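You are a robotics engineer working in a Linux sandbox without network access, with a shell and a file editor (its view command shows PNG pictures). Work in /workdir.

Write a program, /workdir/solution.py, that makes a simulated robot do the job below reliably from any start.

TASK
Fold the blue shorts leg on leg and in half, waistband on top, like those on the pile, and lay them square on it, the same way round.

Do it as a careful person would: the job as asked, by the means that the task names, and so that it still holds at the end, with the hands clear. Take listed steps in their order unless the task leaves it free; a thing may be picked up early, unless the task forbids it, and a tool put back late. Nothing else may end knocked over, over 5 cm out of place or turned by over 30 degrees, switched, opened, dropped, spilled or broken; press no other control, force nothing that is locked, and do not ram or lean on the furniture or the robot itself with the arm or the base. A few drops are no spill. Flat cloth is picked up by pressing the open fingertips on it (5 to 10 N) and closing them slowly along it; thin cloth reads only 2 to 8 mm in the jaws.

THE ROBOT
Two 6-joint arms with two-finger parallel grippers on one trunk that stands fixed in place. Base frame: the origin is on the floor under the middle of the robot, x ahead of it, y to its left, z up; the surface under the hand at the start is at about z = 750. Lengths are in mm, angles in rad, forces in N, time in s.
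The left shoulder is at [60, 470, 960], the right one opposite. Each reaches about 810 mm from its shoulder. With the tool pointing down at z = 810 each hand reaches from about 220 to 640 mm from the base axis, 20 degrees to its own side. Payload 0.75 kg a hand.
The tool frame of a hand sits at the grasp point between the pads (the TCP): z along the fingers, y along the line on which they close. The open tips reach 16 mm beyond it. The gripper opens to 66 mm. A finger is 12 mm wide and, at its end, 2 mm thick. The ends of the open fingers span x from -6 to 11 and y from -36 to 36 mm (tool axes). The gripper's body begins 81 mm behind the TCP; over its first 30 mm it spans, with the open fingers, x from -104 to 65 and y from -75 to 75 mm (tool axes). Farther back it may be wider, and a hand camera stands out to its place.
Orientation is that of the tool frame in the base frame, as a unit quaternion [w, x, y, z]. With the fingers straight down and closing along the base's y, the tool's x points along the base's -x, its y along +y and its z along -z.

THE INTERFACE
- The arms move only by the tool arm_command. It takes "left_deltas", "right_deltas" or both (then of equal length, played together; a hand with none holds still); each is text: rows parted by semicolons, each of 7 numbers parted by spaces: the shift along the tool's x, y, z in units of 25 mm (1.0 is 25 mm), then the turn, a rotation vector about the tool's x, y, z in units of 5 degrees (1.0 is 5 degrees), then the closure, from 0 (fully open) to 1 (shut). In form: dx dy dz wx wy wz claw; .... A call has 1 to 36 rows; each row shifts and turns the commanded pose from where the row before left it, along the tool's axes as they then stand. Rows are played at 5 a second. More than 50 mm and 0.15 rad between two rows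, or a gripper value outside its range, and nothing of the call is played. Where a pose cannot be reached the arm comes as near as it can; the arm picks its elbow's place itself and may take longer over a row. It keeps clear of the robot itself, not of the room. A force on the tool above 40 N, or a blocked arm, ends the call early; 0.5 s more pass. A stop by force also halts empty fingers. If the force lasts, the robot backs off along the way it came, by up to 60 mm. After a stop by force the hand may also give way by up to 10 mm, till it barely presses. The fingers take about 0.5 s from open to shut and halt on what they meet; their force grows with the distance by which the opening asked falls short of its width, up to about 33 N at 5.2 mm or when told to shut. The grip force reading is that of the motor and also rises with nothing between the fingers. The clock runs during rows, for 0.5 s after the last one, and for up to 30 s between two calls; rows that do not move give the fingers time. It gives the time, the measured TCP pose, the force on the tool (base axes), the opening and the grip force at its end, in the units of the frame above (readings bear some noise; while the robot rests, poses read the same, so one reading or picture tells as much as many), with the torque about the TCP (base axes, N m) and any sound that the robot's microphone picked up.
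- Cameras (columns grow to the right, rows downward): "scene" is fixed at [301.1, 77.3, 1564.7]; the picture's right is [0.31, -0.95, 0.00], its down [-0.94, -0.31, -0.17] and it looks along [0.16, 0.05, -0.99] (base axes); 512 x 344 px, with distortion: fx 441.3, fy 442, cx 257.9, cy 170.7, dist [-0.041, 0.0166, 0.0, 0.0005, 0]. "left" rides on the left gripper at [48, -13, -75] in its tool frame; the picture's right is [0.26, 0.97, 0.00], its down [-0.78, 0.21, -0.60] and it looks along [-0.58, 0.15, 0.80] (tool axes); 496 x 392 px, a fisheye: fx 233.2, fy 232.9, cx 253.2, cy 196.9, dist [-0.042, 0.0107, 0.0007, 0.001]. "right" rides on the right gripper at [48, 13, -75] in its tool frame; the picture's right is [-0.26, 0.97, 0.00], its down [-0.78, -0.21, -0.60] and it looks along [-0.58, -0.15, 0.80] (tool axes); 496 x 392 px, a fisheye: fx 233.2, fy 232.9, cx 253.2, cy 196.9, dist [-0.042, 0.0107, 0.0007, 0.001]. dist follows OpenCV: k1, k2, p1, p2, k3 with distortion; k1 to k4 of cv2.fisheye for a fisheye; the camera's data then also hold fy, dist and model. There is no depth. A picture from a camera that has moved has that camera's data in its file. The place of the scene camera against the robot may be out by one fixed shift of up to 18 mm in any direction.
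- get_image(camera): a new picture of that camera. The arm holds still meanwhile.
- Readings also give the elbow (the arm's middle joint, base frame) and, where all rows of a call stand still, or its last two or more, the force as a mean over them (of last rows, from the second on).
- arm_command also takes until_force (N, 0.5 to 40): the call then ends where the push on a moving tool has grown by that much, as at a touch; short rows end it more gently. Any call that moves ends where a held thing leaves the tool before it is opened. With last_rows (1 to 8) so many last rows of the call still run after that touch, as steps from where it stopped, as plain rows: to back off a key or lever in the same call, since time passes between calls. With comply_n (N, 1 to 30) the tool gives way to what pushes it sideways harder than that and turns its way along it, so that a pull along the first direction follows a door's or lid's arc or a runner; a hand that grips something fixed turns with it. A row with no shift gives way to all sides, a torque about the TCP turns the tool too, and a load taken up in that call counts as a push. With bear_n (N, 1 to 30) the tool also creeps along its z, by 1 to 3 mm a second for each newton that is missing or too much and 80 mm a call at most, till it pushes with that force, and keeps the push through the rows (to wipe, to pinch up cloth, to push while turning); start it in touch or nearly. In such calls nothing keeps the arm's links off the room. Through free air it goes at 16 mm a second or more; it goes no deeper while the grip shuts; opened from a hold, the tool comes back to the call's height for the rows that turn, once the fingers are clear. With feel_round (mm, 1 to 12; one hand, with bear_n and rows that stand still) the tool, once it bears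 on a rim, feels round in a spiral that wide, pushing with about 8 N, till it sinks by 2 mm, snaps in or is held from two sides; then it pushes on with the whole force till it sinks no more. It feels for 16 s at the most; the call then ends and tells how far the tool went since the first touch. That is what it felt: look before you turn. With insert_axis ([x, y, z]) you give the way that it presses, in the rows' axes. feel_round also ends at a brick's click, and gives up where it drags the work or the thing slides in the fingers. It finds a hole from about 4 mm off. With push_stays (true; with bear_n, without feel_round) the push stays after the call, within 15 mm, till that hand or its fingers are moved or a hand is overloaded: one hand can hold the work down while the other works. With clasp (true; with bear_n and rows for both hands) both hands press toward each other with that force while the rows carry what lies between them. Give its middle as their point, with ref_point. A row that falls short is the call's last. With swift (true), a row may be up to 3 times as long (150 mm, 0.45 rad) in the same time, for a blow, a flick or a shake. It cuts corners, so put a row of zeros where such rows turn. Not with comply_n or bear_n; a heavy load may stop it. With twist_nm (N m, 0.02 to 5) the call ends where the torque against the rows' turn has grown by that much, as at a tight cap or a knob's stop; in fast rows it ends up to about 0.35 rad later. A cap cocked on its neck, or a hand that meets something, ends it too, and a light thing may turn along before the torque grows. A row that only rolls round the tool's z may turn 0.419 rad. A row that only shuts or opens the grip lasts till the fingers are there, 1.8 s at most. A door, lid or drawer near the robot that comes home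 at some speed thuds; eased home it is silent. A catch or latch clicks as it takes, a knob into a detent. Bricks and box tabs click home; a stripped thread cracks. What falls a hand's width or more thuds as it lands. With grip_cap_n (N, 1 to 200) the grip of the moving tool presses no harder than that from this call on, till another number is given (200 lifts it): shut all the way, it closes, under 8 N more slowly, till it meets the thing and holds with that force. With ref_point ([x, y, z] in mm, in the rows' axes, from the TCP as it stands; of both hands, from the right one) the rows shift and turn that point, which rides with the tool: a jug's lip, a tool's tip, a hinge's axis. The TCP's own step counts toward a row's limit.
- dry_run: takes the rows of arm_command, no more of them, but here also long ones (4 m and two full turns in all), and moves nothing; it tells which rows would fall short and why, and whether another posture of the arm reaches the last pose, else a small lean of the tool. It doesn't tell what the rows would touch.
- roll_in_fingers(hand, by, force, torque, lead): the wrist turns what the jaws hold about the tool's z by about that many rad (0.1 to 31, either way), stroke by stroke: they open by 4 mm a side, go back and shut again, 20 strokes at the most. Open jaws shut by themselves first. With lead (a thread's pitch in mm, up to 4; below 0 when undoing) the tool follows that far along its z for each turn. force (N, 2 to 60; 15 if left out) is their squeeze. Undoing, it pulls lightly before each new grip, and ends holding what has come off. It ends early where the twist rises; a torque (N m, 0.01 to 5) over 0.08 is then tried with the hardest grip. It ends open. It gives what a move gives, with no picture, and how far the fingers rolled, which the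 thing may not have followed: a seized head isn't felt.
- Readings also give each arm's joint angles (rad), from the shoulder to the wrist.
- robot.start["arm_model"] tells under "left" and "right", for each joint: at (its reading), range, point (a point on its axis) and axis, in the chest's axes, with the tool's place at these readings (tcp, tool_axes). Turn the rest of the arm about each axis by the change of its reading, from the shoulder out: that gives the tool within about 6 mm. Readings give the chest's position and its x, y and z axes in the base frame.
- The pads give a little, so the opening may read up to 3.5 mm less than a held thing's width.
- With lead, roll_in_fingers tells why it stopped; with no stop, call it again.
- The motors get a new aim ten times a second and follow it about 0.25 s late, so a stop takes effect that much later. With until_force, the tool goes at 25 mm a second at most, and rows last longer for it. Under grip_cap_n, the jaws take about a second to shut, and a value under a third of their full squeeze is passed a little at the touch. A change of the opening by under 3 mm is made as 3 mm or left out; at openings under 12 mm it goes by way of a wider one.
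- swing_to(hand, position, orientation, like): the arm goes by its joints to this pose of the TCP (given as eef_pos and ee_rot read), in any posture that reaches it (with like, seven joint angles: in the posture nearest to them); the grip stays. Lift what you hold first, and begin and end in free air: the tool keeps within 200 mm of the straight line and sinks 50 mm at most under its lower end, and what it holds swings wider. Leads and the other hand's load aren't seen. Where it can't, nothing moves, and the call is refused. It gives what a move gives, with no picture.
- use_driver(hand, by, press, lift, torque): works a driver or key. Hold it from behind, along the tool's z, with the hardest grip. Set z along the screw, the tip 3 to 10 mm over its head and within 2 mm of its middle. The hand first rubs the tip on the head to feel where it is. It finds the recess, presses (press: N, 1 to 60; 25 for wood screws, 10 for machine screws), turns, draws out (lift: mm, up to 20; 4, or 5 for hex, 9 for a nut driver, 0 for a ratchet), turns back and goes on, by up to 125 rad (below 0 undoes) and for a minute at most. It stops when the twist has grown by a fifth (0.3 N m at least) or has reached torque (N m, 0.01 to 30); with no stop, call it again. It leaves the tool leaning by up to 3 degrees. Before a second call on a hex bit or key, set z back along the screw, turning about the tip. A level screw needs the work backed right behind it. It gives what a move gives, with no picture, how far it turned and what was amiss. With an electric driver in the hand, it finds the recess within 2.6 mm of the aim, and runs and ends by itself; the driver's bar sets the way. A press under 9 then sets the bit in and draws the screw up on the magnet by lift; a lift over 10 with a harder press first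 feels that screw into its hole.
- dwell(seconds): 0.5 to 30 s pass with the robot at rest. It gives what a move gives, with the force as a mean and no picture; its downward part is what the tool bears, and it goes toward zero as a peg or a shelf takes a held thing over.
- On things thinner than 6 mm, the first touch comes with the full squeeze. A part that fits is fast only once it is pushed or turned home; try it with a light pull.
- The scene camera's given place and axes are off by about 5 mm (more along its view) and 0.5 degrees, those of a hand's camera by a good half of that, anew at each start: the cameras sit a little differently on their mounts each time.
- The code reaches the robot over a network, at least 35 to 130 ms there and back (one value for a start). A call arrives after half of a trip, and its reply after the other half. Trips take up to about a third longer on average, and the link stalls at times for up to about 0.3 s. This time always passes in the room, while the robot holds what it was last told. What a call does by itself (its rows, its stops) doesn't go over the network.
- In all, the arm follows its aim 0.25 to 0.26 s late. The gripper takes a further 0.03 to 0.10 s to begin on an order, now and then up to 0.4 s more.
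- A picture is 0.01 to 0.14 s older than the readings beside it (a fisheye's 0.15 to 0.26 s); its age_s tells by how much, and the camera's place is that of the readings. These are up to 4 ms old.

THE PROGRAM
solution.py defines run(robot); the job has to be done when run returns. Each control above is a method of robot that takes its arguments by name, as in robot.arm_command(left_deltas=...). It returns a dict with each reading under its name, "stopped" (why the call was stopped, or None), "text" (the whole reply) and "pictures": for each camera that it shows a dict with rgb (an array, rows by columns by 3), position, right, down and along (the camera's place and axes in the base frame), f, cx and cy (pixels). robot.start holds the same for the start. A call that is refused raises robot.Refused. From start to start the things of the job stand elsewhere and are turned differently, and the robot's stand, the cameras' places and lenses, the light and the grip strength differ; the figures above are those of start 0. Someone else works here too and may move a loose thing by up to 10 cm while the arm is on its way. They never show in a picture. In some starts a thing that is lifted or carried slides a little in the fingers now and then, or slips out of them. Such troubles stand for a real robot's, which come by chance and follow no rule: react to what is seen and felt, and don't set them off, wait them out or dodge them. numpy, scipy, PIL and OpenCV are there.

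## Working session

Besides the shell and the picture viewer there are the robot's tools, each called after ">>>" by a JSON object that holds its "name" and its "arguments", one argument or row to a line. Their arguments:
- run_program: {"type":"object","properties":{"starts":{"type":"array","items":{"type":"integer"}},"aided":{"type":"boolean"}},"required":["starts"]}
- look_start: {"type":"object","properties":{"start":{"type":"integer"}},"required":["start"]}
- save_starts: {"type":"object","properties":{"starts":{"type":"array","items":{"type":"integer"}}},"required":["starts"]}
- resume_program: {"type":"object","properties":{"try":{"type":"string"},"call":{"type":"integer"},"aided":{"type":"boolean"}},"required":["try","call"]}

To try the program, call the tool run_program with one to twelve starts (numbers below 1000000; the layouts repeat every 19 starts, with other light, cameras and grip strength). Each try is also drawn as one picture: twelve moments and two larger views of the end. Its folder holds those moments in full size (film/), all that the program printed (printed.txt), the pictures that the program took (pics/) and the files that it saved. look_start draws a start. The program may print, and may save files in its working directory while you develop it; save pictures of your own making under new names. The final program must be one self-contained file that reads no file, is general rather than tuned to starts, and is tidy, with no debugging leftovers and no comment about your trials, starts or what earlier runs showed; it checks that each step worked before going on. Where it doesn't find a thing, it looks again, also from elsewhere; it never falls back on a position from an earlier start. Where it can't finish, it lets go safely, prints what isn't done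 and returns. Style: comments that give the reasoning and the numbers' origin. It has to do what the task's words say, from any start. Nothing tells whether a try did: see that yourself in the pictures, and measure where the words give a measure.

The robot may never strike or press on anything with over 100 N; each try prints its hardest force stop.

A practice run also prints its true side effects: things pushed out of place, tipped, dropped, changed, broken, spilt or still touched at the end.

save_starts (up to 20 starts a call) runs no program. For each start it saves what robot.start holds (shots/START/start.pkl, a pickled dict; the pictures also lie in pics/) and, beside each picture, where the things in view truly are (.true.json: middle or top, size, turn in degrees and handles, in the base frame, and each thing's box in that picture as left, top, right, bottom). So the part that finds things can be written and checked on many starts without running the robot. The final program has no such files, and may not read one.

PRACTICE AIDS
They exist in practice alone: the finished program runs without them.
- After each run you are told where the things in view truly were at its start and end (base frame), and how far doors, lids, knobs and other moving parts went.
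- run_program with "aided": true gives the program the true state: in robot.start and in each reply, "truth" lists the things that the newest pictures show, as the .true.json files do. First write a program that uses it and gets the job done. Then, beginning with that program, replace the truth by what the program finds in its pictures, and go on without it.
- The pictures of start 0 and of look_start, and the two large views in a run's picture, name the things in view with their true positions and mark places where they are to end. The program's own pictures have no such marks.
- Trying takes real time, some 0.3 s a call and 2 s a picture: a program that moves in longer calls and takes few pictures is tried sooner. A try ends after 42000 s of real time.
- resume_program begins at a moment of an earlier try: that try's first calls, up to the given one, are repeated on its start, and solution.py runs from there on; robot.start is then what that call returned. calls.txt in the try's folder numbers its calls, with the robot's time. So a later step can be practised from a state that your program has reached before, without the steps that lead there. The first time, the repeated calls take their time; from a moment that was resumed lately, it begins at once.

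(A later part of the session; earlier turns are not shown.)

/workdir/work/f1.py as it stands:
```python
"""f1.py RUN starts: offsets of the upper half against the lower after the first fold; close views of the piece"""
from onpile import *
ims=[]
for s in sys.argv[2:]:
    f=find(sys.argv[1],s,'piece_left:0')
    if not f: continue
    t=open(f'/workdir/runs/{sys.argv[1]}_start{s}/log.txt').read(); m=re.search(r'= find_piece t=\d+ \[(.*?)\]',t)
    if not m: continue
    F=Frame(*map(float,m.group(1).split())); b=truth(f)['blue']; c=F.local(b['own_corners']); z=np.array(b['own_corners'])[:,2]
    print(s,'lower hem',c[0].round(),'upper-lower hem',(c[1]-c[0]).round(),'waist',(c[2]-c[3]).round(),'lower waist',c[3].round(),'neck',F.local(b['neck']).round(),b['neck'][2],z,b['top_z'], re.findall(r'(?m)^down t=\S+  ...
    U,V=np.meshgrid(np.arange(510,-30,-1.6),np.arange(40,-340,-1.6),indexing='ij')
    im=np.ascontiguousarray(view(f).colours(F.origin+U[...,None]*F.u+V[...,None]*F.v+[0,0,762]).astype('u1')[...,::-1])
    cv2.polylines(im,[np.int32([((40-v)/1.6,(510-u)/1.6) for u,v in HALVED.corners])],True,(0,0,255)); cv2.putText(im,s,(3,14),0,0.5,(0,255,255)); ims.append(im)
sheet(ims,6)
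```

>>> {"name": "run_program", "arguments": {
  "starts": [119,120,121,122,123,125,126,127,128,129,134,136],
  "aided": true
}}

```text
start 119: the program ran to its end; ended at 181 s after 108 calls; force stops 0; side effects: none; picture: runs/013_start119/film.png
truly, at the start (base frame, mm): blue shorts middle [484.0, 105.0, 753.0], its own corners (two of the hem, then the upper outer ends) [[261.0, -223.0, 756.0], [232.0, 410.0, 757.0], [716.0, 314.0, 757.0], [734.0, -78.0, 760.0]], the middle of its top edge [726.0, 116.0, 753.0], 100% lying open; folded beige shorts middle [482.0, 640.0, 774.0], turned -83.0 degrees; folded grey shorts middle [477.0, 631.0, 758.0], turned -86.0 degrees
truly, at the end (base frame, mm): blue shorts middle [475.0, 664.0, 791.0], its own corners (two of the hem, then the upper outer ends) [[548.0, 492.0, 784.0], [582.0, 533.0, 797.0], [635.0, 638.0, 782.0], [630.0, 626.0, 810.0]], the middle of its top edge [597.0, 814.0, 811.0], 32% lying open; folded beige shorts middle [496.0, 639.0, 774.0], turned -86.0 degrees; folded grey shorts middle [491.0, 639.0, 758.0], turned -89.0 degrees; iron heat dial middle [365.0, 991.0, 939.0], turned to 0.0 degrees (shut 0.0, open 270.0); iron middle [350.0, 991.0, 936.0], turned 0.0 degrees
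truly, parts that move: iron heat dial turns from 0 (shut) to 270 (open) degrees: 0 at the start, 0 to 0 on the way, 0 at the end

start 120: the program ran to its end; ended at 163 s after 107 calls; force stops 0; side effects: none; picture: runs/013_start120/film.png
truly, at the start (base frame, mm): blue shorts middle [448.0, 85.0, 753.0], its own corners (two of the hem, then the upper outer ends) [[227.0, -244.0, 756.0], [194.0, 389.0, 756.0], [679.0, 296.0, 757.0], [699.0, -97.0, 760.0]], the middle of its top edge [689.0, 97.0, 753.0], 100% lying open; folded beige shorts middle [390.0, 616.0, 774.0], turned -77.0 degrees; folded grey shorts middle [387.0, 611.0, 758.0], turned -80.0 degrees
truly, at the end (base frame, mm): blue shorts middle [367.0, 625.0, 788.0], its own corners (two of the hem, then the upper outer ends) [[463.0, 527.0, 783.0], [478.0, 524.0, 795.0], [544.0, 575.0, 786.0], [535.0, 591.0, 805.0]], the middle of its top edge [511.0, 770.0, 790.0], 31% lying open; folded beige shorts middle [415.0, 626.0, 774.0], turned -79.0 degrees; folded grey shorts middle [410.0, 624.0, 758.0], turned -82.0 degrees; iron heat dial middle [315.0, 941.0, 939.0], turned to 0.0 degrees (shut 0.0, open 270.0); iron middle [300.0, 941.0, 936.0], turned 0.0 degrees
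truly, parts that move: iron heat dial turns from 0 (shut) to 270 (open) degrees: 0 at the start, 0 to 0 on the way, 0 at the end

start 121: the program ran to its end; ended at 157 s after 104 calls; force stops 0; side effects: none; picture: runs/013_start121/film.png
truly, at the start (base frame, mm): blue shorts middle [452.0, 56.0, 753.0], its own corners (two of the hem, then the upper outer ends) [[226.0, -270.0, 756.0], [203.0, 364.0, 756.0], [686.0, 263.0, 756.0], [700.0, -130.0, 760.0]], the middle of its top edge [694.0, 65.0, 753.0], 100% lying open; folded beige shorts middle [403.0, 601.0, 774.0], turned -67.0 degrees; folded grey shorts middle [392.0, 602.0, 758.0], turned -69.0 degrees
truly, at the end (base frame, mm): blue shorts middle [384.0, 607.0, 791.0], its own corners (two of the hem, then the upper outer ends) [[498.0, 477.0, 783.0], [520.0, 519.0, 795.0], [546.0, 604.0, 783.0], [548.0, 591.0, 808.0]], the middle of its top edge [484.0, 773.0, 808.0], 32% lying open; folded beige shorts middle [404.0, 600.0, 774.0], turned -69.0 degrees; folded grey shorts middle [388.0, 614.0, 758.0], turned -71.0 degrees; iron heat dial middle [315.0, 941.0, 939.0], turned to 0.0 degrees (shut 0.0, open 270.0); iron middle [300.0, 941.0, 936.0], turned 0.0 degrees
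truly, parts that move: iron heat dial turns from 0 (shut) to 270 (open) degrees: 0 at the start, 0 to 0 on the way, 0 at the end

start 122: the program ran to its end; ended at 174 s after 112 calls; force stops 0; side effects: none; picture: runs/013_start122/film.png
truly, at the start (base frame, mm): blue shorts middle [431.0, 17.0, 753.0], its own corners (two of the hem, then the upper outer ends) [[192.0, -299.0, 756.0], [194.0, 335.0, 756.0], [673.0, 215.0, 756.0], [671.0, -179.0, 760.0]], the middle of its top edge [673.0, 16.0, 753.0], 100% lying open; folded beige shorts middle [365.0, 584.0, 774.0], turned -82.0 degrees; folded grey shorts middle [361.0, 575.0, 758.0], turned -85.0 degrees
truly, at the end (base frame, mm): blue shorts middle [398.0, 609.0, 791.0], its own corners (two of the hem, then the upper outer ends) [[473.0, 459.0, 783.0], [488.0, 462.0, 795.0], [563.0, 553.0, 782.0], [540.0, 546.0, 804.0]], the middle of its top edge [546.0, 738.0, 804.0], 31% lying open; folded beige shorts middle [412.0, 582.0, 774.0], turned -88.0 degrees; folded grey shorts middle [405.0, 573.0, 758.0], turned -90.0 degrees; iron heat dial middle [315.0, 941.0, 939.0], turned to 0.0 degrees (shut 0.0, open 270.0); iron middle [300.0, 941.0, 936.0], turned 0.0 degrees
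truly, parts that move: iron heat dial turns from 0 (shut) to 270 (open) degrees: 0 at the start, 0 to 0 on the way, 0 at the end

start 123: the program ran to its end; ended at 191 s after 117 calls; force stops 0; side effects: none; picture: runs/013_start123/film.png
truly, at the start (base frame, mm): blue shorts middle [436.0, 56.0, 753.0], its own corners (two of the hem, then the upper outer ends) [[217.0, -274.0, 756.0], [180.0, 359.0, 757.0], [666.0, 268.0, 757.0], [688.0, -125.0, 760.0]], the middle of its top edge [677.0, 70.0, 753.0], 100% lying open
truly, at the end (base frame, mm): blue shorts middle [405.0, 596.0, 788.0], its own corners (two of the hem, then the upper outer ends) [[435.0, 536.0, 784.0], [473.0, 589.0, 791.0], [485.0, 423.0, 752.0], [533.0, 437.0, 759.0]], the middle of its top edge [620.0, 568.0, 751.0], 33% lying open; folded beige shorts middle [413.0, 634.0, 774.0], turned -90.0 degrees; folded grey shorts middle [406.0, 622.0, 758.0], turned -92.0 degrees; iron heat dial middle [315.0, 941.0, 939.0], turned to 0.0 degrees (shut 0.0, open 270.0); iron middle [300.0, 941.0, 936.0], turned 0.0 degrees
truly, parts that move: iron heat dial turns from 0 (shut) to 270 (open) degrees: 0 at the start, 0 to 0 on the way, 0 at the end

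start 125: the program ran to its end; ended at 177 s after 107 calls; force stops 0; side effects: none; picture: runs/013_start125/film.png
truly, at the start (base frame, mm): blue shorts middle [448.0, -65.0, 753.0], its own corners (two of the hem, then the upper outer ends) [[227.0, -394.0, 756.0], [194.0, 239.0, 756.0], [679.0, 146.0, 757.0], [699.0, -247.0, 760.0]], the middle of its top edge [689.0, -53.0, 753.0], 100% lying open
truly, at the end (base frame, mm): blue shorts middle [420.0, 464.0, 791.0], its own corners (two of the hem, then the upper outer ends) [[416.0, 294.0, 783.0], [437.0, 307.0, 801.0], [545.0, 343.0, 785.0], [520.0, 332.0, 793.0]], the middle of its top edge [609.0, 503.0, 810.0], 31% lying open; folded beige shorts middle [435.0, 433.0, 774.0], turned -113.0 degrees; folded grey shorts middle [438.0, 449.0, 758.0], turned -117.0 degrees; iron heat dial middle [315.0, 791.0, 939.0], turned to 0.0 degrees (shut 0.0, open 270.0); iron middle [300.0, 791.0, 936.0], turned 0.0 degrees
truly, parts that move: iron heat dial turns from 0 (shut) to 270 (open) degrees: 0 at the start, 0 to 0 on the way, 0 at the end

start 126: the program ran to its end; ended at 183 s after 113 calls; force stops 0; side effects: none; picture: runs/013_start126/film.png
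truly, at the start (base frame, mm): blue shorts middle [471.0, -11.0, 753.0], its own corners (two of the hem, then the upper outer ends) [[233.0, -328.0, 756.0], [233.0, 306.0, 756.0], [713.0, 187.0, 756.0], [712.0, -206.0, 760.0]], the middle of its top edge [713.0, -11.0, 753.0], 100% lying open; folded beige shorts middle [376.0, 527.0, 774.0], turned -92.0 degrees; folded grey shorts middle [367.0, 518.0, 758.0], turned -95.0 degrees
truly, at the end (base frame, mm): blue shorts middle [378.0, 555.0, 790.0], its own corners (two of the hem, then the upper outer ends) [[459.0, 445.0, 783.0], [458.0, 427.0, 797.0], [539.0, 477.0, 783.0], [520.0, 458.0, 803.0]], the middle of its top edge [550.0, 648.0, 811.0], 31% lying open; folded beige shorts middle [413.0, 525.0, 774.0], turned -96.0 degrees; folded grey shorts middle [401.0, 534.0, 758.0], turned -99.0 degrees; iron heat dial middle [315.0, 891.0, 939.0], turned to 0.0 degrees (shut 0.0, open 270.0); iron middle [300.0, 891.0, 936.0], turned 0.0 degrees
truly, parts that move: iron heat dial turns from 0 (shut) to 270 (open) degrees: 0 at the start, 0 to 0 on the way, 0 at the end

start 127: the program ran to its end; ended at 166 s after 112 calls; force stops 0; side effects: none; picture: runs/013_start127/film.png
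truly, at the start (base frame, mm): blue shorts middle [459.0, 52.0, 753.0], its own corners (two of the hem, then the upper outer ends) [[226.0, -269.0, 756.0], [217.0, 366.0, 756.0], [698.0, 254.0, 756.0], [703.0, -140.0, 760.0]], the middle of its top edge [701.0, 55.0, 753.0], 100% lying open
truly, at the end (base frame, mm): blue shorts middle [414.0, 664.0, 790.0], its own corners (two of the hem, then the upper outer ends) [[477.0, 542.0, 784.0], [467.0, 527.0, 795.0], [553.0, 551.0, 784.0], [533.0, 539.0, 807.0]], the middle of its top edge [605.0, 717.0, 809.0], 31% lying open; folded beige shorts middle [444.0, 623.0, 774.0], turned -107.0 degrees; folded grey shorts middle [447.0, 640.0, 758.0], turned -110.0 degrees; iron heat dial middle [315.0, 941.0, 939.0], turned to 0.0 degrees (shut 0.0, open 270.0); iron middle [300.0, 941.0, 936.0], turned 0.0 degrees
truly, parts that move: iron heat dial turns from 0 (shut) to 270 (open) degrees: 0 at the start, 0 to 0 on the way, 0 at the end

start 128: the program ran to its end; ended at 204 s after 142 calls; force stops 0; side effects: none; picture: runs/013_start128/film.png
truly, at the start (base frame, mm): blue shorts middle [449.0, -97.0, 753.0], its own corners (two of the hem, then the upper outer ends) [[230.0, -428.0, 756.0], [193.0, 205.0, 756.0], [678.0, 115.0, 757.0], [701.0, -277.0, 760.0]], the middle of its top edge [690.0, -83.0, 753.0], 100% lying open
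truly, at the end (base frame, mm): blue shorts middle [441.0, 505.0, 792.0], its own corners (two of the hem, then the upper outer ends) [[470.0, 316.0, 778.0], [488.0, 359.0, 800.0], [571.0, 441.0, 756.0], [566.0, 399.0, 783.0]], the middle of its top edge [608.0, 590.0, 802.0], 30% lying open; folded beige shorts middle [425.0, 484.0, 774.0], turned -103.0 degrees; folded grey shorts middle [419.0, 493.0, 758.0], turned -106.0 degrees; iron heat dial middle [315.0, 791.0, 939.0], turned to 0.0 degrees (shut 0.0, open 270.0); iron middle [300.0, 791.0, 936.0], turned 0.0 degrees
truly, parts that move: iron heat dial turns from 0 (shut) to 270 (open) degrees: 0 at the start, 0 to 0 on the way, 0 at the end

start 129: the program ran to its end; ended at 230 s after 146 calls; force stops 0; side effects: none; picture: runs/013_start129/film.png
truly, at the start (base frame, mm): blue shorts middle [432.0, 2.0, 753.0], its own corners (two of the hem, then the upper outer ends) [[207.0, -324.0, 756.0], [182.0, 310.0, 756.0], [666.0, 209.0, 757.0], [680.0, -184.0, 760.0]], the middle of its top edge [674.0, 11.0, 753.0], 100% lying open; folded beige shorts middle [426.0, 557.0, 774.0], turned -69.0 degrees; folded grey shorts middle [417.0, 557.0, 758.0], turned -72.0 degrees
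truly, at the end (base frame, mm): blue shorts middle [395.0, 553.0, 787.0], its own corners (two of the hem, then the upper outer ends) [[491.0, 490.0, 783.0], [515.0, 454.0, 797.0], [574.0, 547.0, 784.0], [570.0, 516.0, 792.0]], the middle of its top edge [520.0, 705.0, 809.0], 30% lying open; folded beige shorts middle [453.0, 590.0, 774.0], turned -63.0 degrees; folded grey shorts middle [436.0, 581.0, 758.0], turned -69.0 degrees; iron heat dial middle [315.0, 891.0, 939.0], turned to 0.0 degrees (shut 0.0, open 270.0); iron middle [300.0, 891.0, 936.0], turned 0.0 degrees
truly, parts that move: iron heat dial turns from 0 (shut) to 270 (open) degrees: 0 at the start, 0 to 0 on the way, 0 at the end

start 134: the program ran to its end; ended at 181 s after 120 calls; force stops 0; side effects: shorts pile was pushed out of place; picture: runs/013_start134/film.png
truly, at the start (base frame, mm): blue shorts middle [494.0, -110.0, 753.0], its own corners (two of the hem, then the upper outer ends) [[304.0, -458.0, 756.0], [213.0, 170.0, 756.0], [705.0, 121.0, 756.0], [761.0, -269.0, 760.0]], the middle of its top edge [733.0, -76.0, 753.0], 100% lying open; folded beige shorts middle [375.0, 459.0, 774.0], turned -92.0 degrees; folded grey shorts middle [367.0, 448.0, 758.0], turned -94.0 degrees
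truly, at the end (base frame, mm): blue shorts middle [411.0, 480.0, 791.0], its own corners (two of the hem, then the upper outer ends) [[455.0, 322.0, 783.0], [480.0, 337.0, 798.0], [567.0, 420.0, 778.0], [546.0, 385.0, 796.0]], the middle of its top edge [571.0, 577.0, 811.0], 31% lying open; folded beige shorts middle [430.0, 465.0, 774.0], turned -95.0 degrees; folded grey shorts middle [422.0, 457.0, 758.0], turned -97.0 degrees; iron heat dial middle [315.0, 791.0, 939.0], turned to 0.0 degrees (shut 0.0, open 270.0); iron middle [300.0, 791.0, 936.0], turned 0.0 degrees
truly, parts that move: iron heat dial turns from 0 (shut) to 270 (open) degrees: 0 at the start, 0 to 0 on the way, 0 at the end

start 136: the program ran to its end; ended at 203 s after 129 calls; force stops 0; side effects: none; picture: runs/013_start136/film.png
truly, at the start (base frame, mm): blue shorts middle [498.0, 135.0, 753.0], its own corners (two of the hem, then the upper outer ends) [[277.0, -194.0, 756.0], [244.0, 439.0, 756.0], [729.0, 346.0, 757.0], [749.0, -47.0, 760.0]], the middle of its top edge [739.0, 147.0, 753.0], 100% lying open
truly, at the end (base frame, mm): blue shorts middle [490.0, 676.0, 791.0], its own corners (two of the hem, then the upper outer ends) [[589.0, 520.0, 777.0], [613.0, 547.0, 791.0], [651.0, 674.0, 784.0], [646.0, 664.0, 802.0]], the middle of its top edge [587.0, 851.0, 801.0], 32% lying open; folded beige shorts middle [512.0, 668.0, 774.0], turned -73.0 degrees; folded grey shorts middle [506.0, 685.0, 758.0], turned -75.0 degrees; iron heat dial middle [365.0, 991.0, 939.0], turned to 0.0 degrees (shut 0.0, open 270.0); iron middle [350.0, 991.0, 936.0], turned 0.0 degrees
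truly, parts that move: iron heat dial turns from 0 (shut) to 270 (open) degrees: 0 at the start, 0 to 0 on the way, 0 at the end
```

```bash
cd /workdir; S="119 120 121 122 123 125 126 127 128 129 134 136"; cd work; python f1.py 013 $S | cut -c1-120; python f2.py 013 $S;  python onpile.py 013 $S >/dev/null; cd ..; for s in $S; do echo $s $(head -1 runs/013_start$s/log.txt) $(grep -h '^!!' runs/013_start$s/log.txt | cut -c1-330); done
```

```text
119 lower hem [  18. -316.] upper-lower hem [-12.  26.] waist [-9.  4.] lower waist [ 489. -178.] neck [466.  14.] 766.0
120 lower hem [   5. -294.] upper-lower hem [ 1. -7.] waist [ -2. -14.] lower waist [ 482. -173.] neck [471.   9.] 755.0
121 lower hem [  14. -310.] upper-lower hem [-17.  36.] waist [-10.   0.] lower waist [ 488. -184.] neck [472.   9.] 763
122 lower hem [   5. -293.] upper-lower hem [ 7. -7.] waist [ 5. -1.] lower waist [ 482. -182.] neck [473.  10.] 762.0 [
123 lower hem [  22. -303.] upper-lower hem [-35.  17.] waist [-26. -49.] lower waist [ 494. -162.] neck [476. -12.] 751
125 lower hem [  -2. -289.] upper-lower hem [13. 10.] waist [ 9. 16.] lower waist [ 480. -192.] neck [475.   3.] 770.0 [
126 lower hem [  -1. -291.] upper-lower hem [18. -6.] waist [ 5. 14.] lower waist [ 481. -186.] neck [471.   9.] 771.0 [
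127 lower hem [ -11. -294.] upper-lower hem [ 16. -11.] waist [7. 3.] lower waist [ 469. -188.] neck [465.   4.] 766.0 [
128 lower hem [   3. -299.] upper-lower hem [ 2. 24.] waist [ 2. 21.] lower waist [ 481. -194.] neck [467.   3.] 770.0 [
129 lower hem [   5. -289.] upper-lower hem [ 7. -4.] waist [-2. 13.] lower waist [ 488. -186.] neck [476.   8.] 768.0 [
134 lower hem [   5. -293.] upper-lower hem [13. 10.] waist [ 6. 23.] lower waist [ 486. -193.] neck [474.   3.] 771.0 [
136 lower hem [  11. -307.] upper-lower hem [ 2. 12.] waist [-1.  9.] lower waist [ 487. -184.] neck [471.  10.] 770.0 [
119 right [-274. -230.] 12 left [-255.  -16.] 16 down [-113.  131.] [-122.  -86.] -> neck [110. 169.] waist [135. -15.] turn 8 hem [  43. -149.] [  79. -112.]
120 right [-267. -238.] 11 left [-256.  -10.] 16 down [-109.  125.] [-121. -108.] -> neck [120. 127.] waist [121. -62.] turn 0 hem [  36. -108.] [  51. -112.]
121 right [-269. -245.] 11 left [-260.  -16.] 14 down [-114.  125.] [-115. -107.] -> neck [132. 136.] waist [133. -51.] turn 0 hem [  46. -148.] [  82. -116.]
122 right [-272. -245.] 13 left [-262.  -29.] 19 down [-106.  128.] [-97. -83.] -> neck [138. 152.] waist [142. -35.] turn 1 hem [  64. -124.] [  79. -122.]
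123 right [-267. -224.] 11 left [-273.   -0.] 21 down [-114.  128.] [-123. -103.] -> neck [206. -62.] waist [  99. -204.] turn -37 hem [ 22. -98.] [ 60. -45.]
125 right [-272. -233.] 15 left [-267.  -15.] 21 down [-112.  128.] [-119.  -92.] -> neck [132. 135.] waist [130. -48.] turn -1 hem [  42. -136.] [  55. -115.]
126 right [-272. -244.] 11 left [-262.  -11.] 17 down [-112.  128.] [-116. -100.] -> neck [122. 141.] waist [129. -41.] turn 2 hem [ 63. -74.] [ 65. -92.]
127 right [-261. -249.] 11 left [-250.  -17.] 18 down [-101.  131.] [-109.  -89.] -> neck [125. 141.] waist [126. -42.] turn 0 hem [ 65. -68.] [ 60. -84.]
128 right [-270. -226.] 12 left [-263.  -11.] 18 down [-109.  130.] [-76. -75.] -> neck [150. 149.] waist [155. -25.] turn 2 hem [  89. -151.] [  96. -106.]
129 right [-274. -236.] 14 left [-271.  -13.] 24 down [-113.  138.] [-183.  -82.] -> neck [113.  74.] waist [  79. -105.] turn -11 hem [ -12. -104.] [  -6. -147.]
134 right [-280. -223.] 13 left [-262.   -6.] 14 down [-117.  129.] [-125.  -88.] -> neck [131. 123.] waist [131. -51.] turn 0 hem [  37. -140.] [  61. -123.]
136 right [-275. -233.] 12 left [-259.  -16.] 13 down [-108.  130.] [-120.  -86.] -> neck [126. 153.] waist [132. -39.] turn 2 hem [  32. -165.] [  62. -145.]
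119 (484, 105) 0 35 0 {'left': 20.0, 'right': 42}
120 (448, 85) 1 48 25 {'left': 20.0, 'right': 42}
121 (452, 56) 2 15 0 {'left': 20.0, 'right': 34}
122 (431, 17) 3 35 25 {'left': 20.0, 'right': 34} !! STOPPED 131.4 ['left', 'right'] fell short t: 131.4 !! STOPPED 141.1 ['left', 'right'] fell short t: 141.1
123 (436, 56) 4 48 0 {'left': 20.0, 'right': 42}
125 (448, -65) 5 15 25 {'left': 20.0, 'right': 42}
126 (471, -11) 6 35 0 {'left': 20.0, 'right': 34}
127 (459, 52) 7 48 25 {'left': 20.0, 'right': 34} !! STOPPED 131.1 ['left', 'right'] fell short t: 131.1 !! STOPPED 135.2 ['left', 'right'] fell short t: 135.2
128 (449, -97) 8 15 0 {'left': 20.0, 'right': 42} !! STOPPED 26.2 ['right'] stopped in row 5 (right hand): the held thing left the tool; the commanded pose is now the measured one !! STOPPED 169.7 ['left', 'right'] fell short t: 169.7 !! STOPPED 172.0 ['right'] fell short t: 172.0
129 (432, 2) 9 35 25 {'left': 20.0, 'right': 42}
134 (494, -110) 13 48 25 {'left': 20.0, 'right': 42}
136 (498, 135) 12 35 0 {'left': 20.0, 'right': 42}
```

View /workdir/work/v.png

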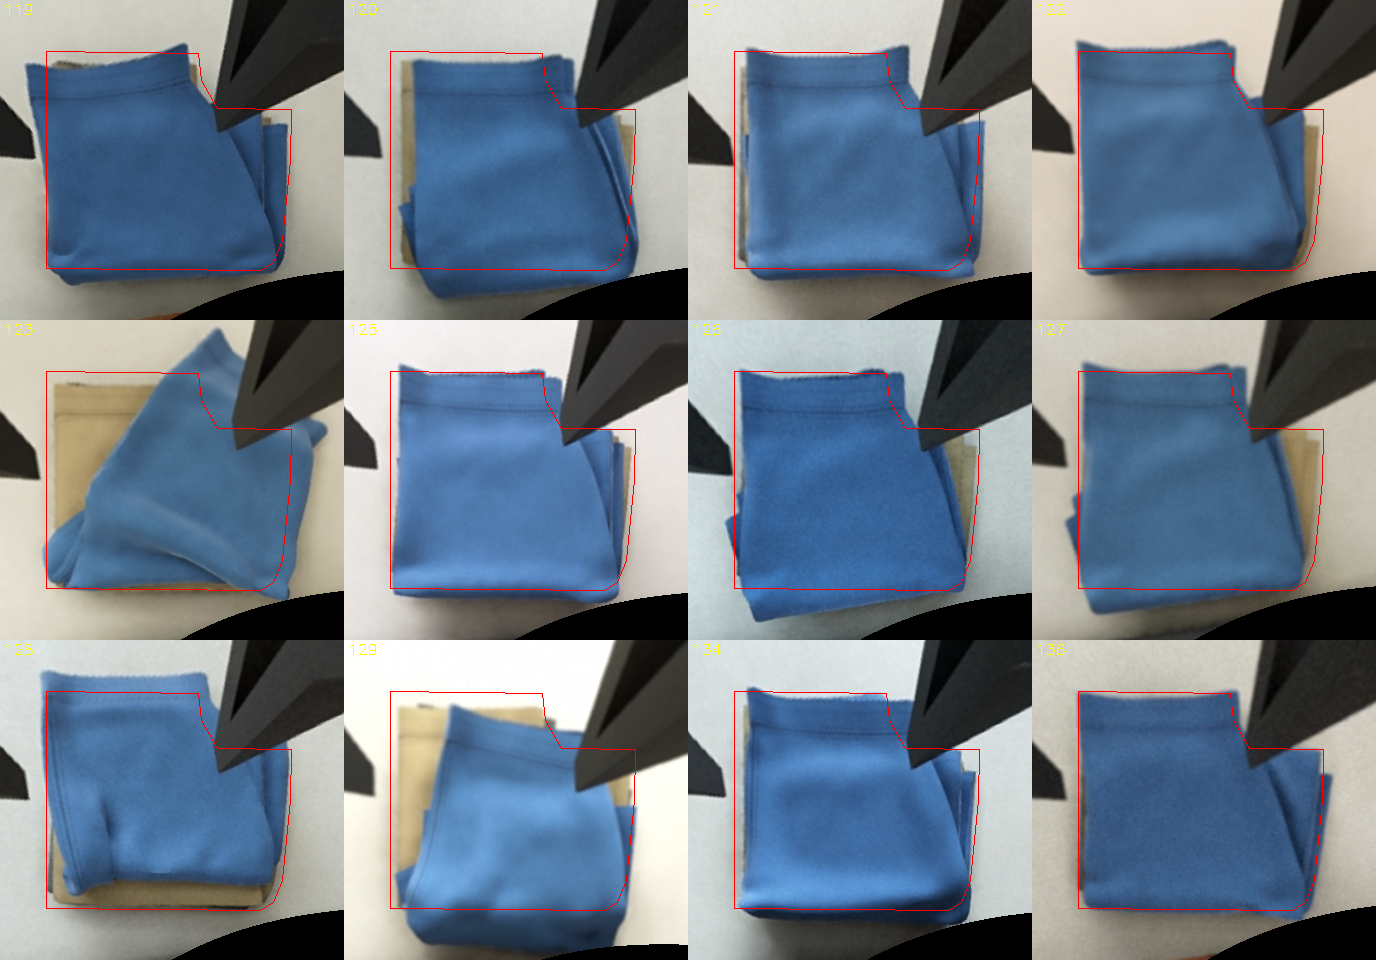

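```bash
cd /workdir; ls; ls work src; wc -l src/*; cat src/a_core.py
```

```text
__pycache__
pics
runs
shots
solution.py
src
start0
work
src:
a_core.py
b_vision.py
c_job.py

work:
all0.png
all1.png
all2.png
b_vision_old.py
cal.py
cal2.py
cal3.py
cal4.py
cal5.py
caldata.pkl
calfit.pkl
dbg.py
e1.py
e2.py
e3.py
e4.py
e5.py
e6.py
e7.py
e8.py
edgepts.npy
f1.py
f2.py
fake.py
fk.sh
geo.py
ks.py
kt.py
lib0.py
mk.sh
mont.py
none.png
onpile.py
p1.py
piledata.py
seq.py
t1.py
t2.py
t3.py
t4.py
tmpl.py
tv.py
v.png
v1.py
v2.png
  276 src/a_core.py
  207 src/b_vision.py
  375 src/c_job.py
  858 total
import cv2
import numpy as np
from scipy.ndimage import distance_transform_edt, map_coordinates
from scipy.optimize import least_squares
from scipy.spatial.transform import Rotation

TABLE = 750.0        # height of the table top
CLOTH = 754.0        # height at which the outline of flat cloth shows
TIP = 16.0           # the fingertips reach this far beyond the TCP
WRIST = 216.0        # fingertips to wrist centre
ARM_SPAN = 585.0     # shoulder to wrist centre: 606 when stretched, less a margin
UP = np.array([0.0, 0.0, 1.0])
HANDS = ('left', 'right')


class Trouble(Exception):
    """A step did not work."""


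# ---------------------------------------------------------------- geometry

def turn(vector):
    """Rotation matrix of a rotation vector in rad."""
    return cv2.Rodrigues(np.asarray(vector, float))[0]


def turn_between(a, b):
    """Rotation vector, in the axes of a, that takes orientation a to b."""
    return Rotation.from_matrix(a.T @ b).as_rotvec()


def heading(degrees):
    a = np.radians(degrees)
    return np.array([np.cos(a), np.sin(a), 0.0])


def bearing(vector):
    return float(np.degrees(np.arctan2(vector[1], vector[0])))


def at_height(point, z):
    return np.array([point[0], point[1], z], float)


def orient(yaw=0.0, lean=0.0, toward=0.0):
    """Fingers down, closing across the heading `yaw`, their tips then leant toward `toward`."""
    return turn(np.radians(lean) * heading(toward - 90)) @ turn(np.radians(yaw) * UP) @ np.diag([-1.0, 1.0, -1.0])


class Frame:
    """A place on the table: u runs along the heading `yaw`, v to the left of it."""

    def __init__(self, x, y, yaw):
        self.origin, self.yaw = np.array([x, y, 0.0]), float(yaw)
        self.u, self.v = heading(yaw), heading(yaw + 90)

    def point(self, u, v, z=CLOTH):
        return self.origin + u * self.u + v * self.v + z * UP

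    def local(self, points):
        return (np.asarray(points)[..., :2] - self.origin[:2]) @ np.array([self.u[:2], self.v[:2]]).T

    def place(self, other):
        """The frame that is `other` in this one's coordinates."""
        return Frame(*self.point(*other.origin[:2])[:2], self.yaw + other.yaw)

    def seen_from(self, other):
        """This frame in the other's coordinates."""
        return Frame(*other.local(self.origin), self.yaw - other.yaw)

    def near(self, other, distance, degrees):
        return np.linalg.norm(self.origin - other.origin) < distance and abs(self.yaw - other.yaw) < degrees

    def values(self):
        return np.array([self.origin[0], self.origin[1], self.yaw])


# -------------------------------------------------------------------- arms

class Arm:
    """Kinematics of one arm, and the difference between its readings and where it truly is.

    That difference is modelled as six joint offsets (degrees) and one shift (mm), which are
    measured at every start. Poses are pairs (point between the fingertips, orientation).
    """
    JOINTS = [0, 1, 3, 4, 5, 6]   # the third of the seven listed joints is fixed

    def __init__(self, name, start):
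        model = start['arm_model'][name]
        chest, axes = np.array(start['chest position']), np.array(start['chest axes'])
        self.name = name
        self.points = chest + np.array(model['point'])[self.JOINTS] @ axes
        self.axes = np.array(model['axis'])[self.JOINTS] @ axes
        self.tool = (np.array(model['tool_axes']) @ axes).T
        self.tip = chest + np.array(model['tcp']) @ axes + TIP * self.tool[:, 2]
        self.zero = np.array(model['at'])[self.JOINTS]
        self.limits = np.array(model['range'])[self.JOINTS].T
        self.shoulder = self.points[1]
        self.offsets = np.zeros(9)
        self.read(start)
        self.command = self.reading
        self.claw = float(np.clip(1 - self.gap / 66, 0, 1))

    def read(self, reply):
        w, x, y, z = reply[self.name + '_ee_rot']
        rotation = Rotation.from_quat([x, y, z, w]).as_matrix()
        self.reading = (np.array(reply[self.name + '_eef_pos']) + TIP * rotation[:, 2], rotation)
        self.joints = np.array(reply[self.name + '_joint angles'])[self.JOINTS]
        self.gap = reply[self.name + '_finger_gap']
        self.squeeze = reply[self.name + '_finger_force']
        self.force = np.array(reply[self.name + '_ft_force'])
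        self.torque = np.array(reply[self.name + '_ft_torque'])

    def chain(self, joints):
        """Fingertip pose and its Jacobian (per rad) at these joint angles."""
        points, axes = np.vstack([self.points, self.tip]), np.vstack([self.axes, self.tool.T])
        for i, angle in enumerate(joints - self.zero):
            rotation = turn(axes[i] / np.linalg.norm(axes[i]) * angle)
            points[i + 1:] = points[i] + (points[i + 1:] - points[i]) @ rotation.T
            axes[i + 1:] = axes[i + 1:] @ rotation.T
        return points[6], axes[6:].T, np.vstack([np.cross(axes[:6], points[6] - points[:6]).T, axes[:6].T])

    def solve(self, pose, joints):
        """Joint angles for a pose, by damped Newton steps from `joints`."""
        weight = np.array([1, 1, 1, 300, 300, 300])
        for _ in range(40):
            tip, rotation, jacobian = self.chain(joints)
            miss = np.r_[pose[0] - tip, rotation @ turn_between(rotation, pose[1])] * weight
            jacobian = jacobian * weight[:, None]
            step = np.linalg.solve(jacobian.T @ jacobian + 400 * np.eye(6), jacobian.T @ miss)
            joints = np.clip(joints + step / max(1, np.abs(step).max() / 0.3), *self.limits)
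            if np.abs(step).max() < 0.003:
                break
        return joints

    def sensitivity(self, joints):
        """How the nine offsets shift (mm) and turn (degrees) the fingertips."""
        jacobian = self.chain(joints)[2]
        jacobian[:3] *= np.pi / 180
        return np.c_[jacobian, np.eye(6)[:, :3]]

    def pose(self):
        """Where the hand truly is."""
        error = self.sensitivity(self.joints) @ self.offsets
        return self.reading[0] + error[:3], turn(np.radians(error[3:])) @ self.reading[1]

    def as_read(self, pose, joints):
        """The reading, and the joint angles, at which the hand truly has this pose."""
        reading = pose
        for _ in range(2):
            joints = self.solve(reading, joints)
            error = self.sensitivity(joints) @ self.offsets
            reading = (pose[0] - error[:3], turn(-np.radians(error[3:])) @ pose[1])
        return reading, joints

    def reaches(self, tip, rotation, span=ARM_SPAN):
        return np.linalg.norm(tip - WRIST * rotation[:, 2] - self.shoulder) < span

    def holds(self):
        """Shut on nothing, the jaws read 0; on cloth, 2 to 8 mm."""
        return 1.0 < self.gap < 12

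    def outstretched(self, tip, yaw, span=ARM_SPAN - 10, least=0):
        """Pose at `tip` that leans away from the shoulder no more than reach demands."""
        tip = np.asarray(tip, float)
        for lean in range(least, 70):
            rotation = orient(yaw, lean, bearing(tip - self.shoulder))
            if self.reaches(tip, rotation, span):
                break
        return tip, rotation

    def level(self, tip, yaw):
        """Pose at `tip` with both fingertips at one height, turned from `yaw` no more than reach demands."""
        for aside in sorted(range(-60, 61, 5), key=abs):
            toward = yaw + aside if heading(yaw + aside) @ (tip - self.shoulder) > 0 else yaw + aside + 180
            for lean in range(0, 32, 2):
                if self.reaches(tip, orient(yaw + aside, lean, toward)):
                    return tip, orient(yaw + aside, lean, toward)
        raise Trouble(f'the {self.name} hand cannot reach the cloth')


class Hands:
    """Moves the two arms through true poses."""

    def __init__(self, robot):
        self.robot = robot
        self.arms = {name: Arm(name, robot.start) for name in HANDS}
        self.time = robot.start['t']

    def __getitem__(self, name):
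        return self.arms[name]

    def play(self, paths, **options):
        """Plays rows (tip, orientation, closure) given as readings; tells why it stopped, if so."""
        for first in range(0, len(next(iter(paths.values()))), 36):
            texts = {}
            for name, path in paths.items():
                arm, rows = self[name], []
                for tip, rotation, arm.claw in path[first:first + 36]:
                    old_tip, old = arm.command
                    shift = old.T @ (tip - old_tip - TIP * (rotation - old)[:, 2]) / 25
                    rows.append(' '.join('%.4f' % v for v in (*shift, *np.degrees(turn_between(old, rotation)) / 5, arm.claw)))
                    arm.command = (tip, rotation)
                texts[name + '_deltas'] = '; '.join(rows)
            reply = self.robot.arm_command(**texts, **options)
            self.time = reply['t']
            for arm in self.arms.values():
                arm.read(reply)
            # A call also ends early where a row is out of reach; friction alone leaves under 40 mm.
            behind = 'bear_n' not in options and any(np.linalg.norm(self[name].command[0] - self[name].reading[0]) > 55 for name in paths)
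            if reply['stopped'] or behind:
                self.resync(*paths)
                return reply['stopped'] or 'fell short'
        return None

    def follow(self, ways, step=44.0, hold=0, **options):
        """Straight moves through waypoints given as readings; the hands pass theirs together."""
        last = {name: (*self[name].command, self[name].claw) for name in ways}
        paths = {name: [] for name in ways}
        for goals in zip(*ways.values()):
            spins = [turn_between(last[name][1], goal[1]) for name, goal in zip(ways, goals)]
            # Rows may be 50 mm and 0.15 rad long, swift ones three times that.
            most = 0.42 if options.get('swift') else 0.14
            rows = max(max(np.linalg.norm(goal[0] - last[name][0]) / step, np.linalg.norm(spin) / most)
                       for name, goal, spin in zip(ways, goals, spins))
            rows = max(1, int(np.ceil(rows)))
            for name, goal, spin in zip(ways, goals, spins):
                tip, rotation, claw = last[name]
                last[name] = (goal[0], goal[1], goal[2] if len(goal) > 2 else claw)
                paths[name] += [(tip + (goal[0] - tip) * s, rotation @ turn(spin * s), claw + (last[name][2] - claw) * s)
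                                for s in np.arange(1, rows + 1) / rows]
        return self.play({name: path + path[-1:] * hold for name, path in paths.items()}, **options)

    def move(self, ways, **options):
        """Like follow, through true poses (tip, orientation[, closure])."""
        readings = {}
        for name, way in ways.items():
            joints, readings[name] = self[name].joints, []
            for goal in way:
                reading, joints = self[name].as_read(goal[:2], joints)
                readings[name].append((*reading, *goal[2:]))
        return self.follow(readings, **options)

    def shift(self, shifts, claw=None, **options):
        """Moves hands by these vectors from where they are told to be."""
        return self.follow({name: [(self[name].command[0] + by, self[name].command[1], self[name].claw if claw is None else claw)]
                            for name, by in shifts.items()}, **options)

    def settle(self, poses, tolerance=2.0, tries=3):
        """Friction leaves the hand up to 10 mm off its command: aim past by what is missing."""
        for _ in range(tries):
            ways = {}
            for name, (tip, rotation) in poses.items():
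                arm = self[name]
                now = arm.pose()
                miss, spin = tip - now[0], turn_between(now[1], rotation)
                if np.linalg.norm(miss * [1, 1, 0.5]) > tolerance or np.linalg.norm(spin) > 0.02:
                    ways[name] = [(arm.command[0] + miss * min(1, 25 / np.linalg.norm(miss)), arm.command[1] @ turn(spin))]
            if not ways:
                return
            self.follow(ways)

    def resync(self, *names):
        """After contact the command is not known exactly; in free air it is near the reading."""
        for name in names:
            self[name].command = self[name].reading

    def bear(self, name, closures, force, **options):
        """Presses straight down with that force, for one still row per closure."""
        arm = self[name]
        before = arm.reading[0]
        self.play({name: [(*arm.command, closure) for closure in closures]},
                  bear_n=force, insert_axis=[float(v) for v in arm.command[1].T @ -UP], **options)
        # The soft arm presses with its command about 1.2 mm per newton below the hand.
        arm.command = (at_height(arm.command[0], arm.reading[0][2] - 1.2 * force), arm.command[1])
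        return before[2] - arm.reading[0][2]
```

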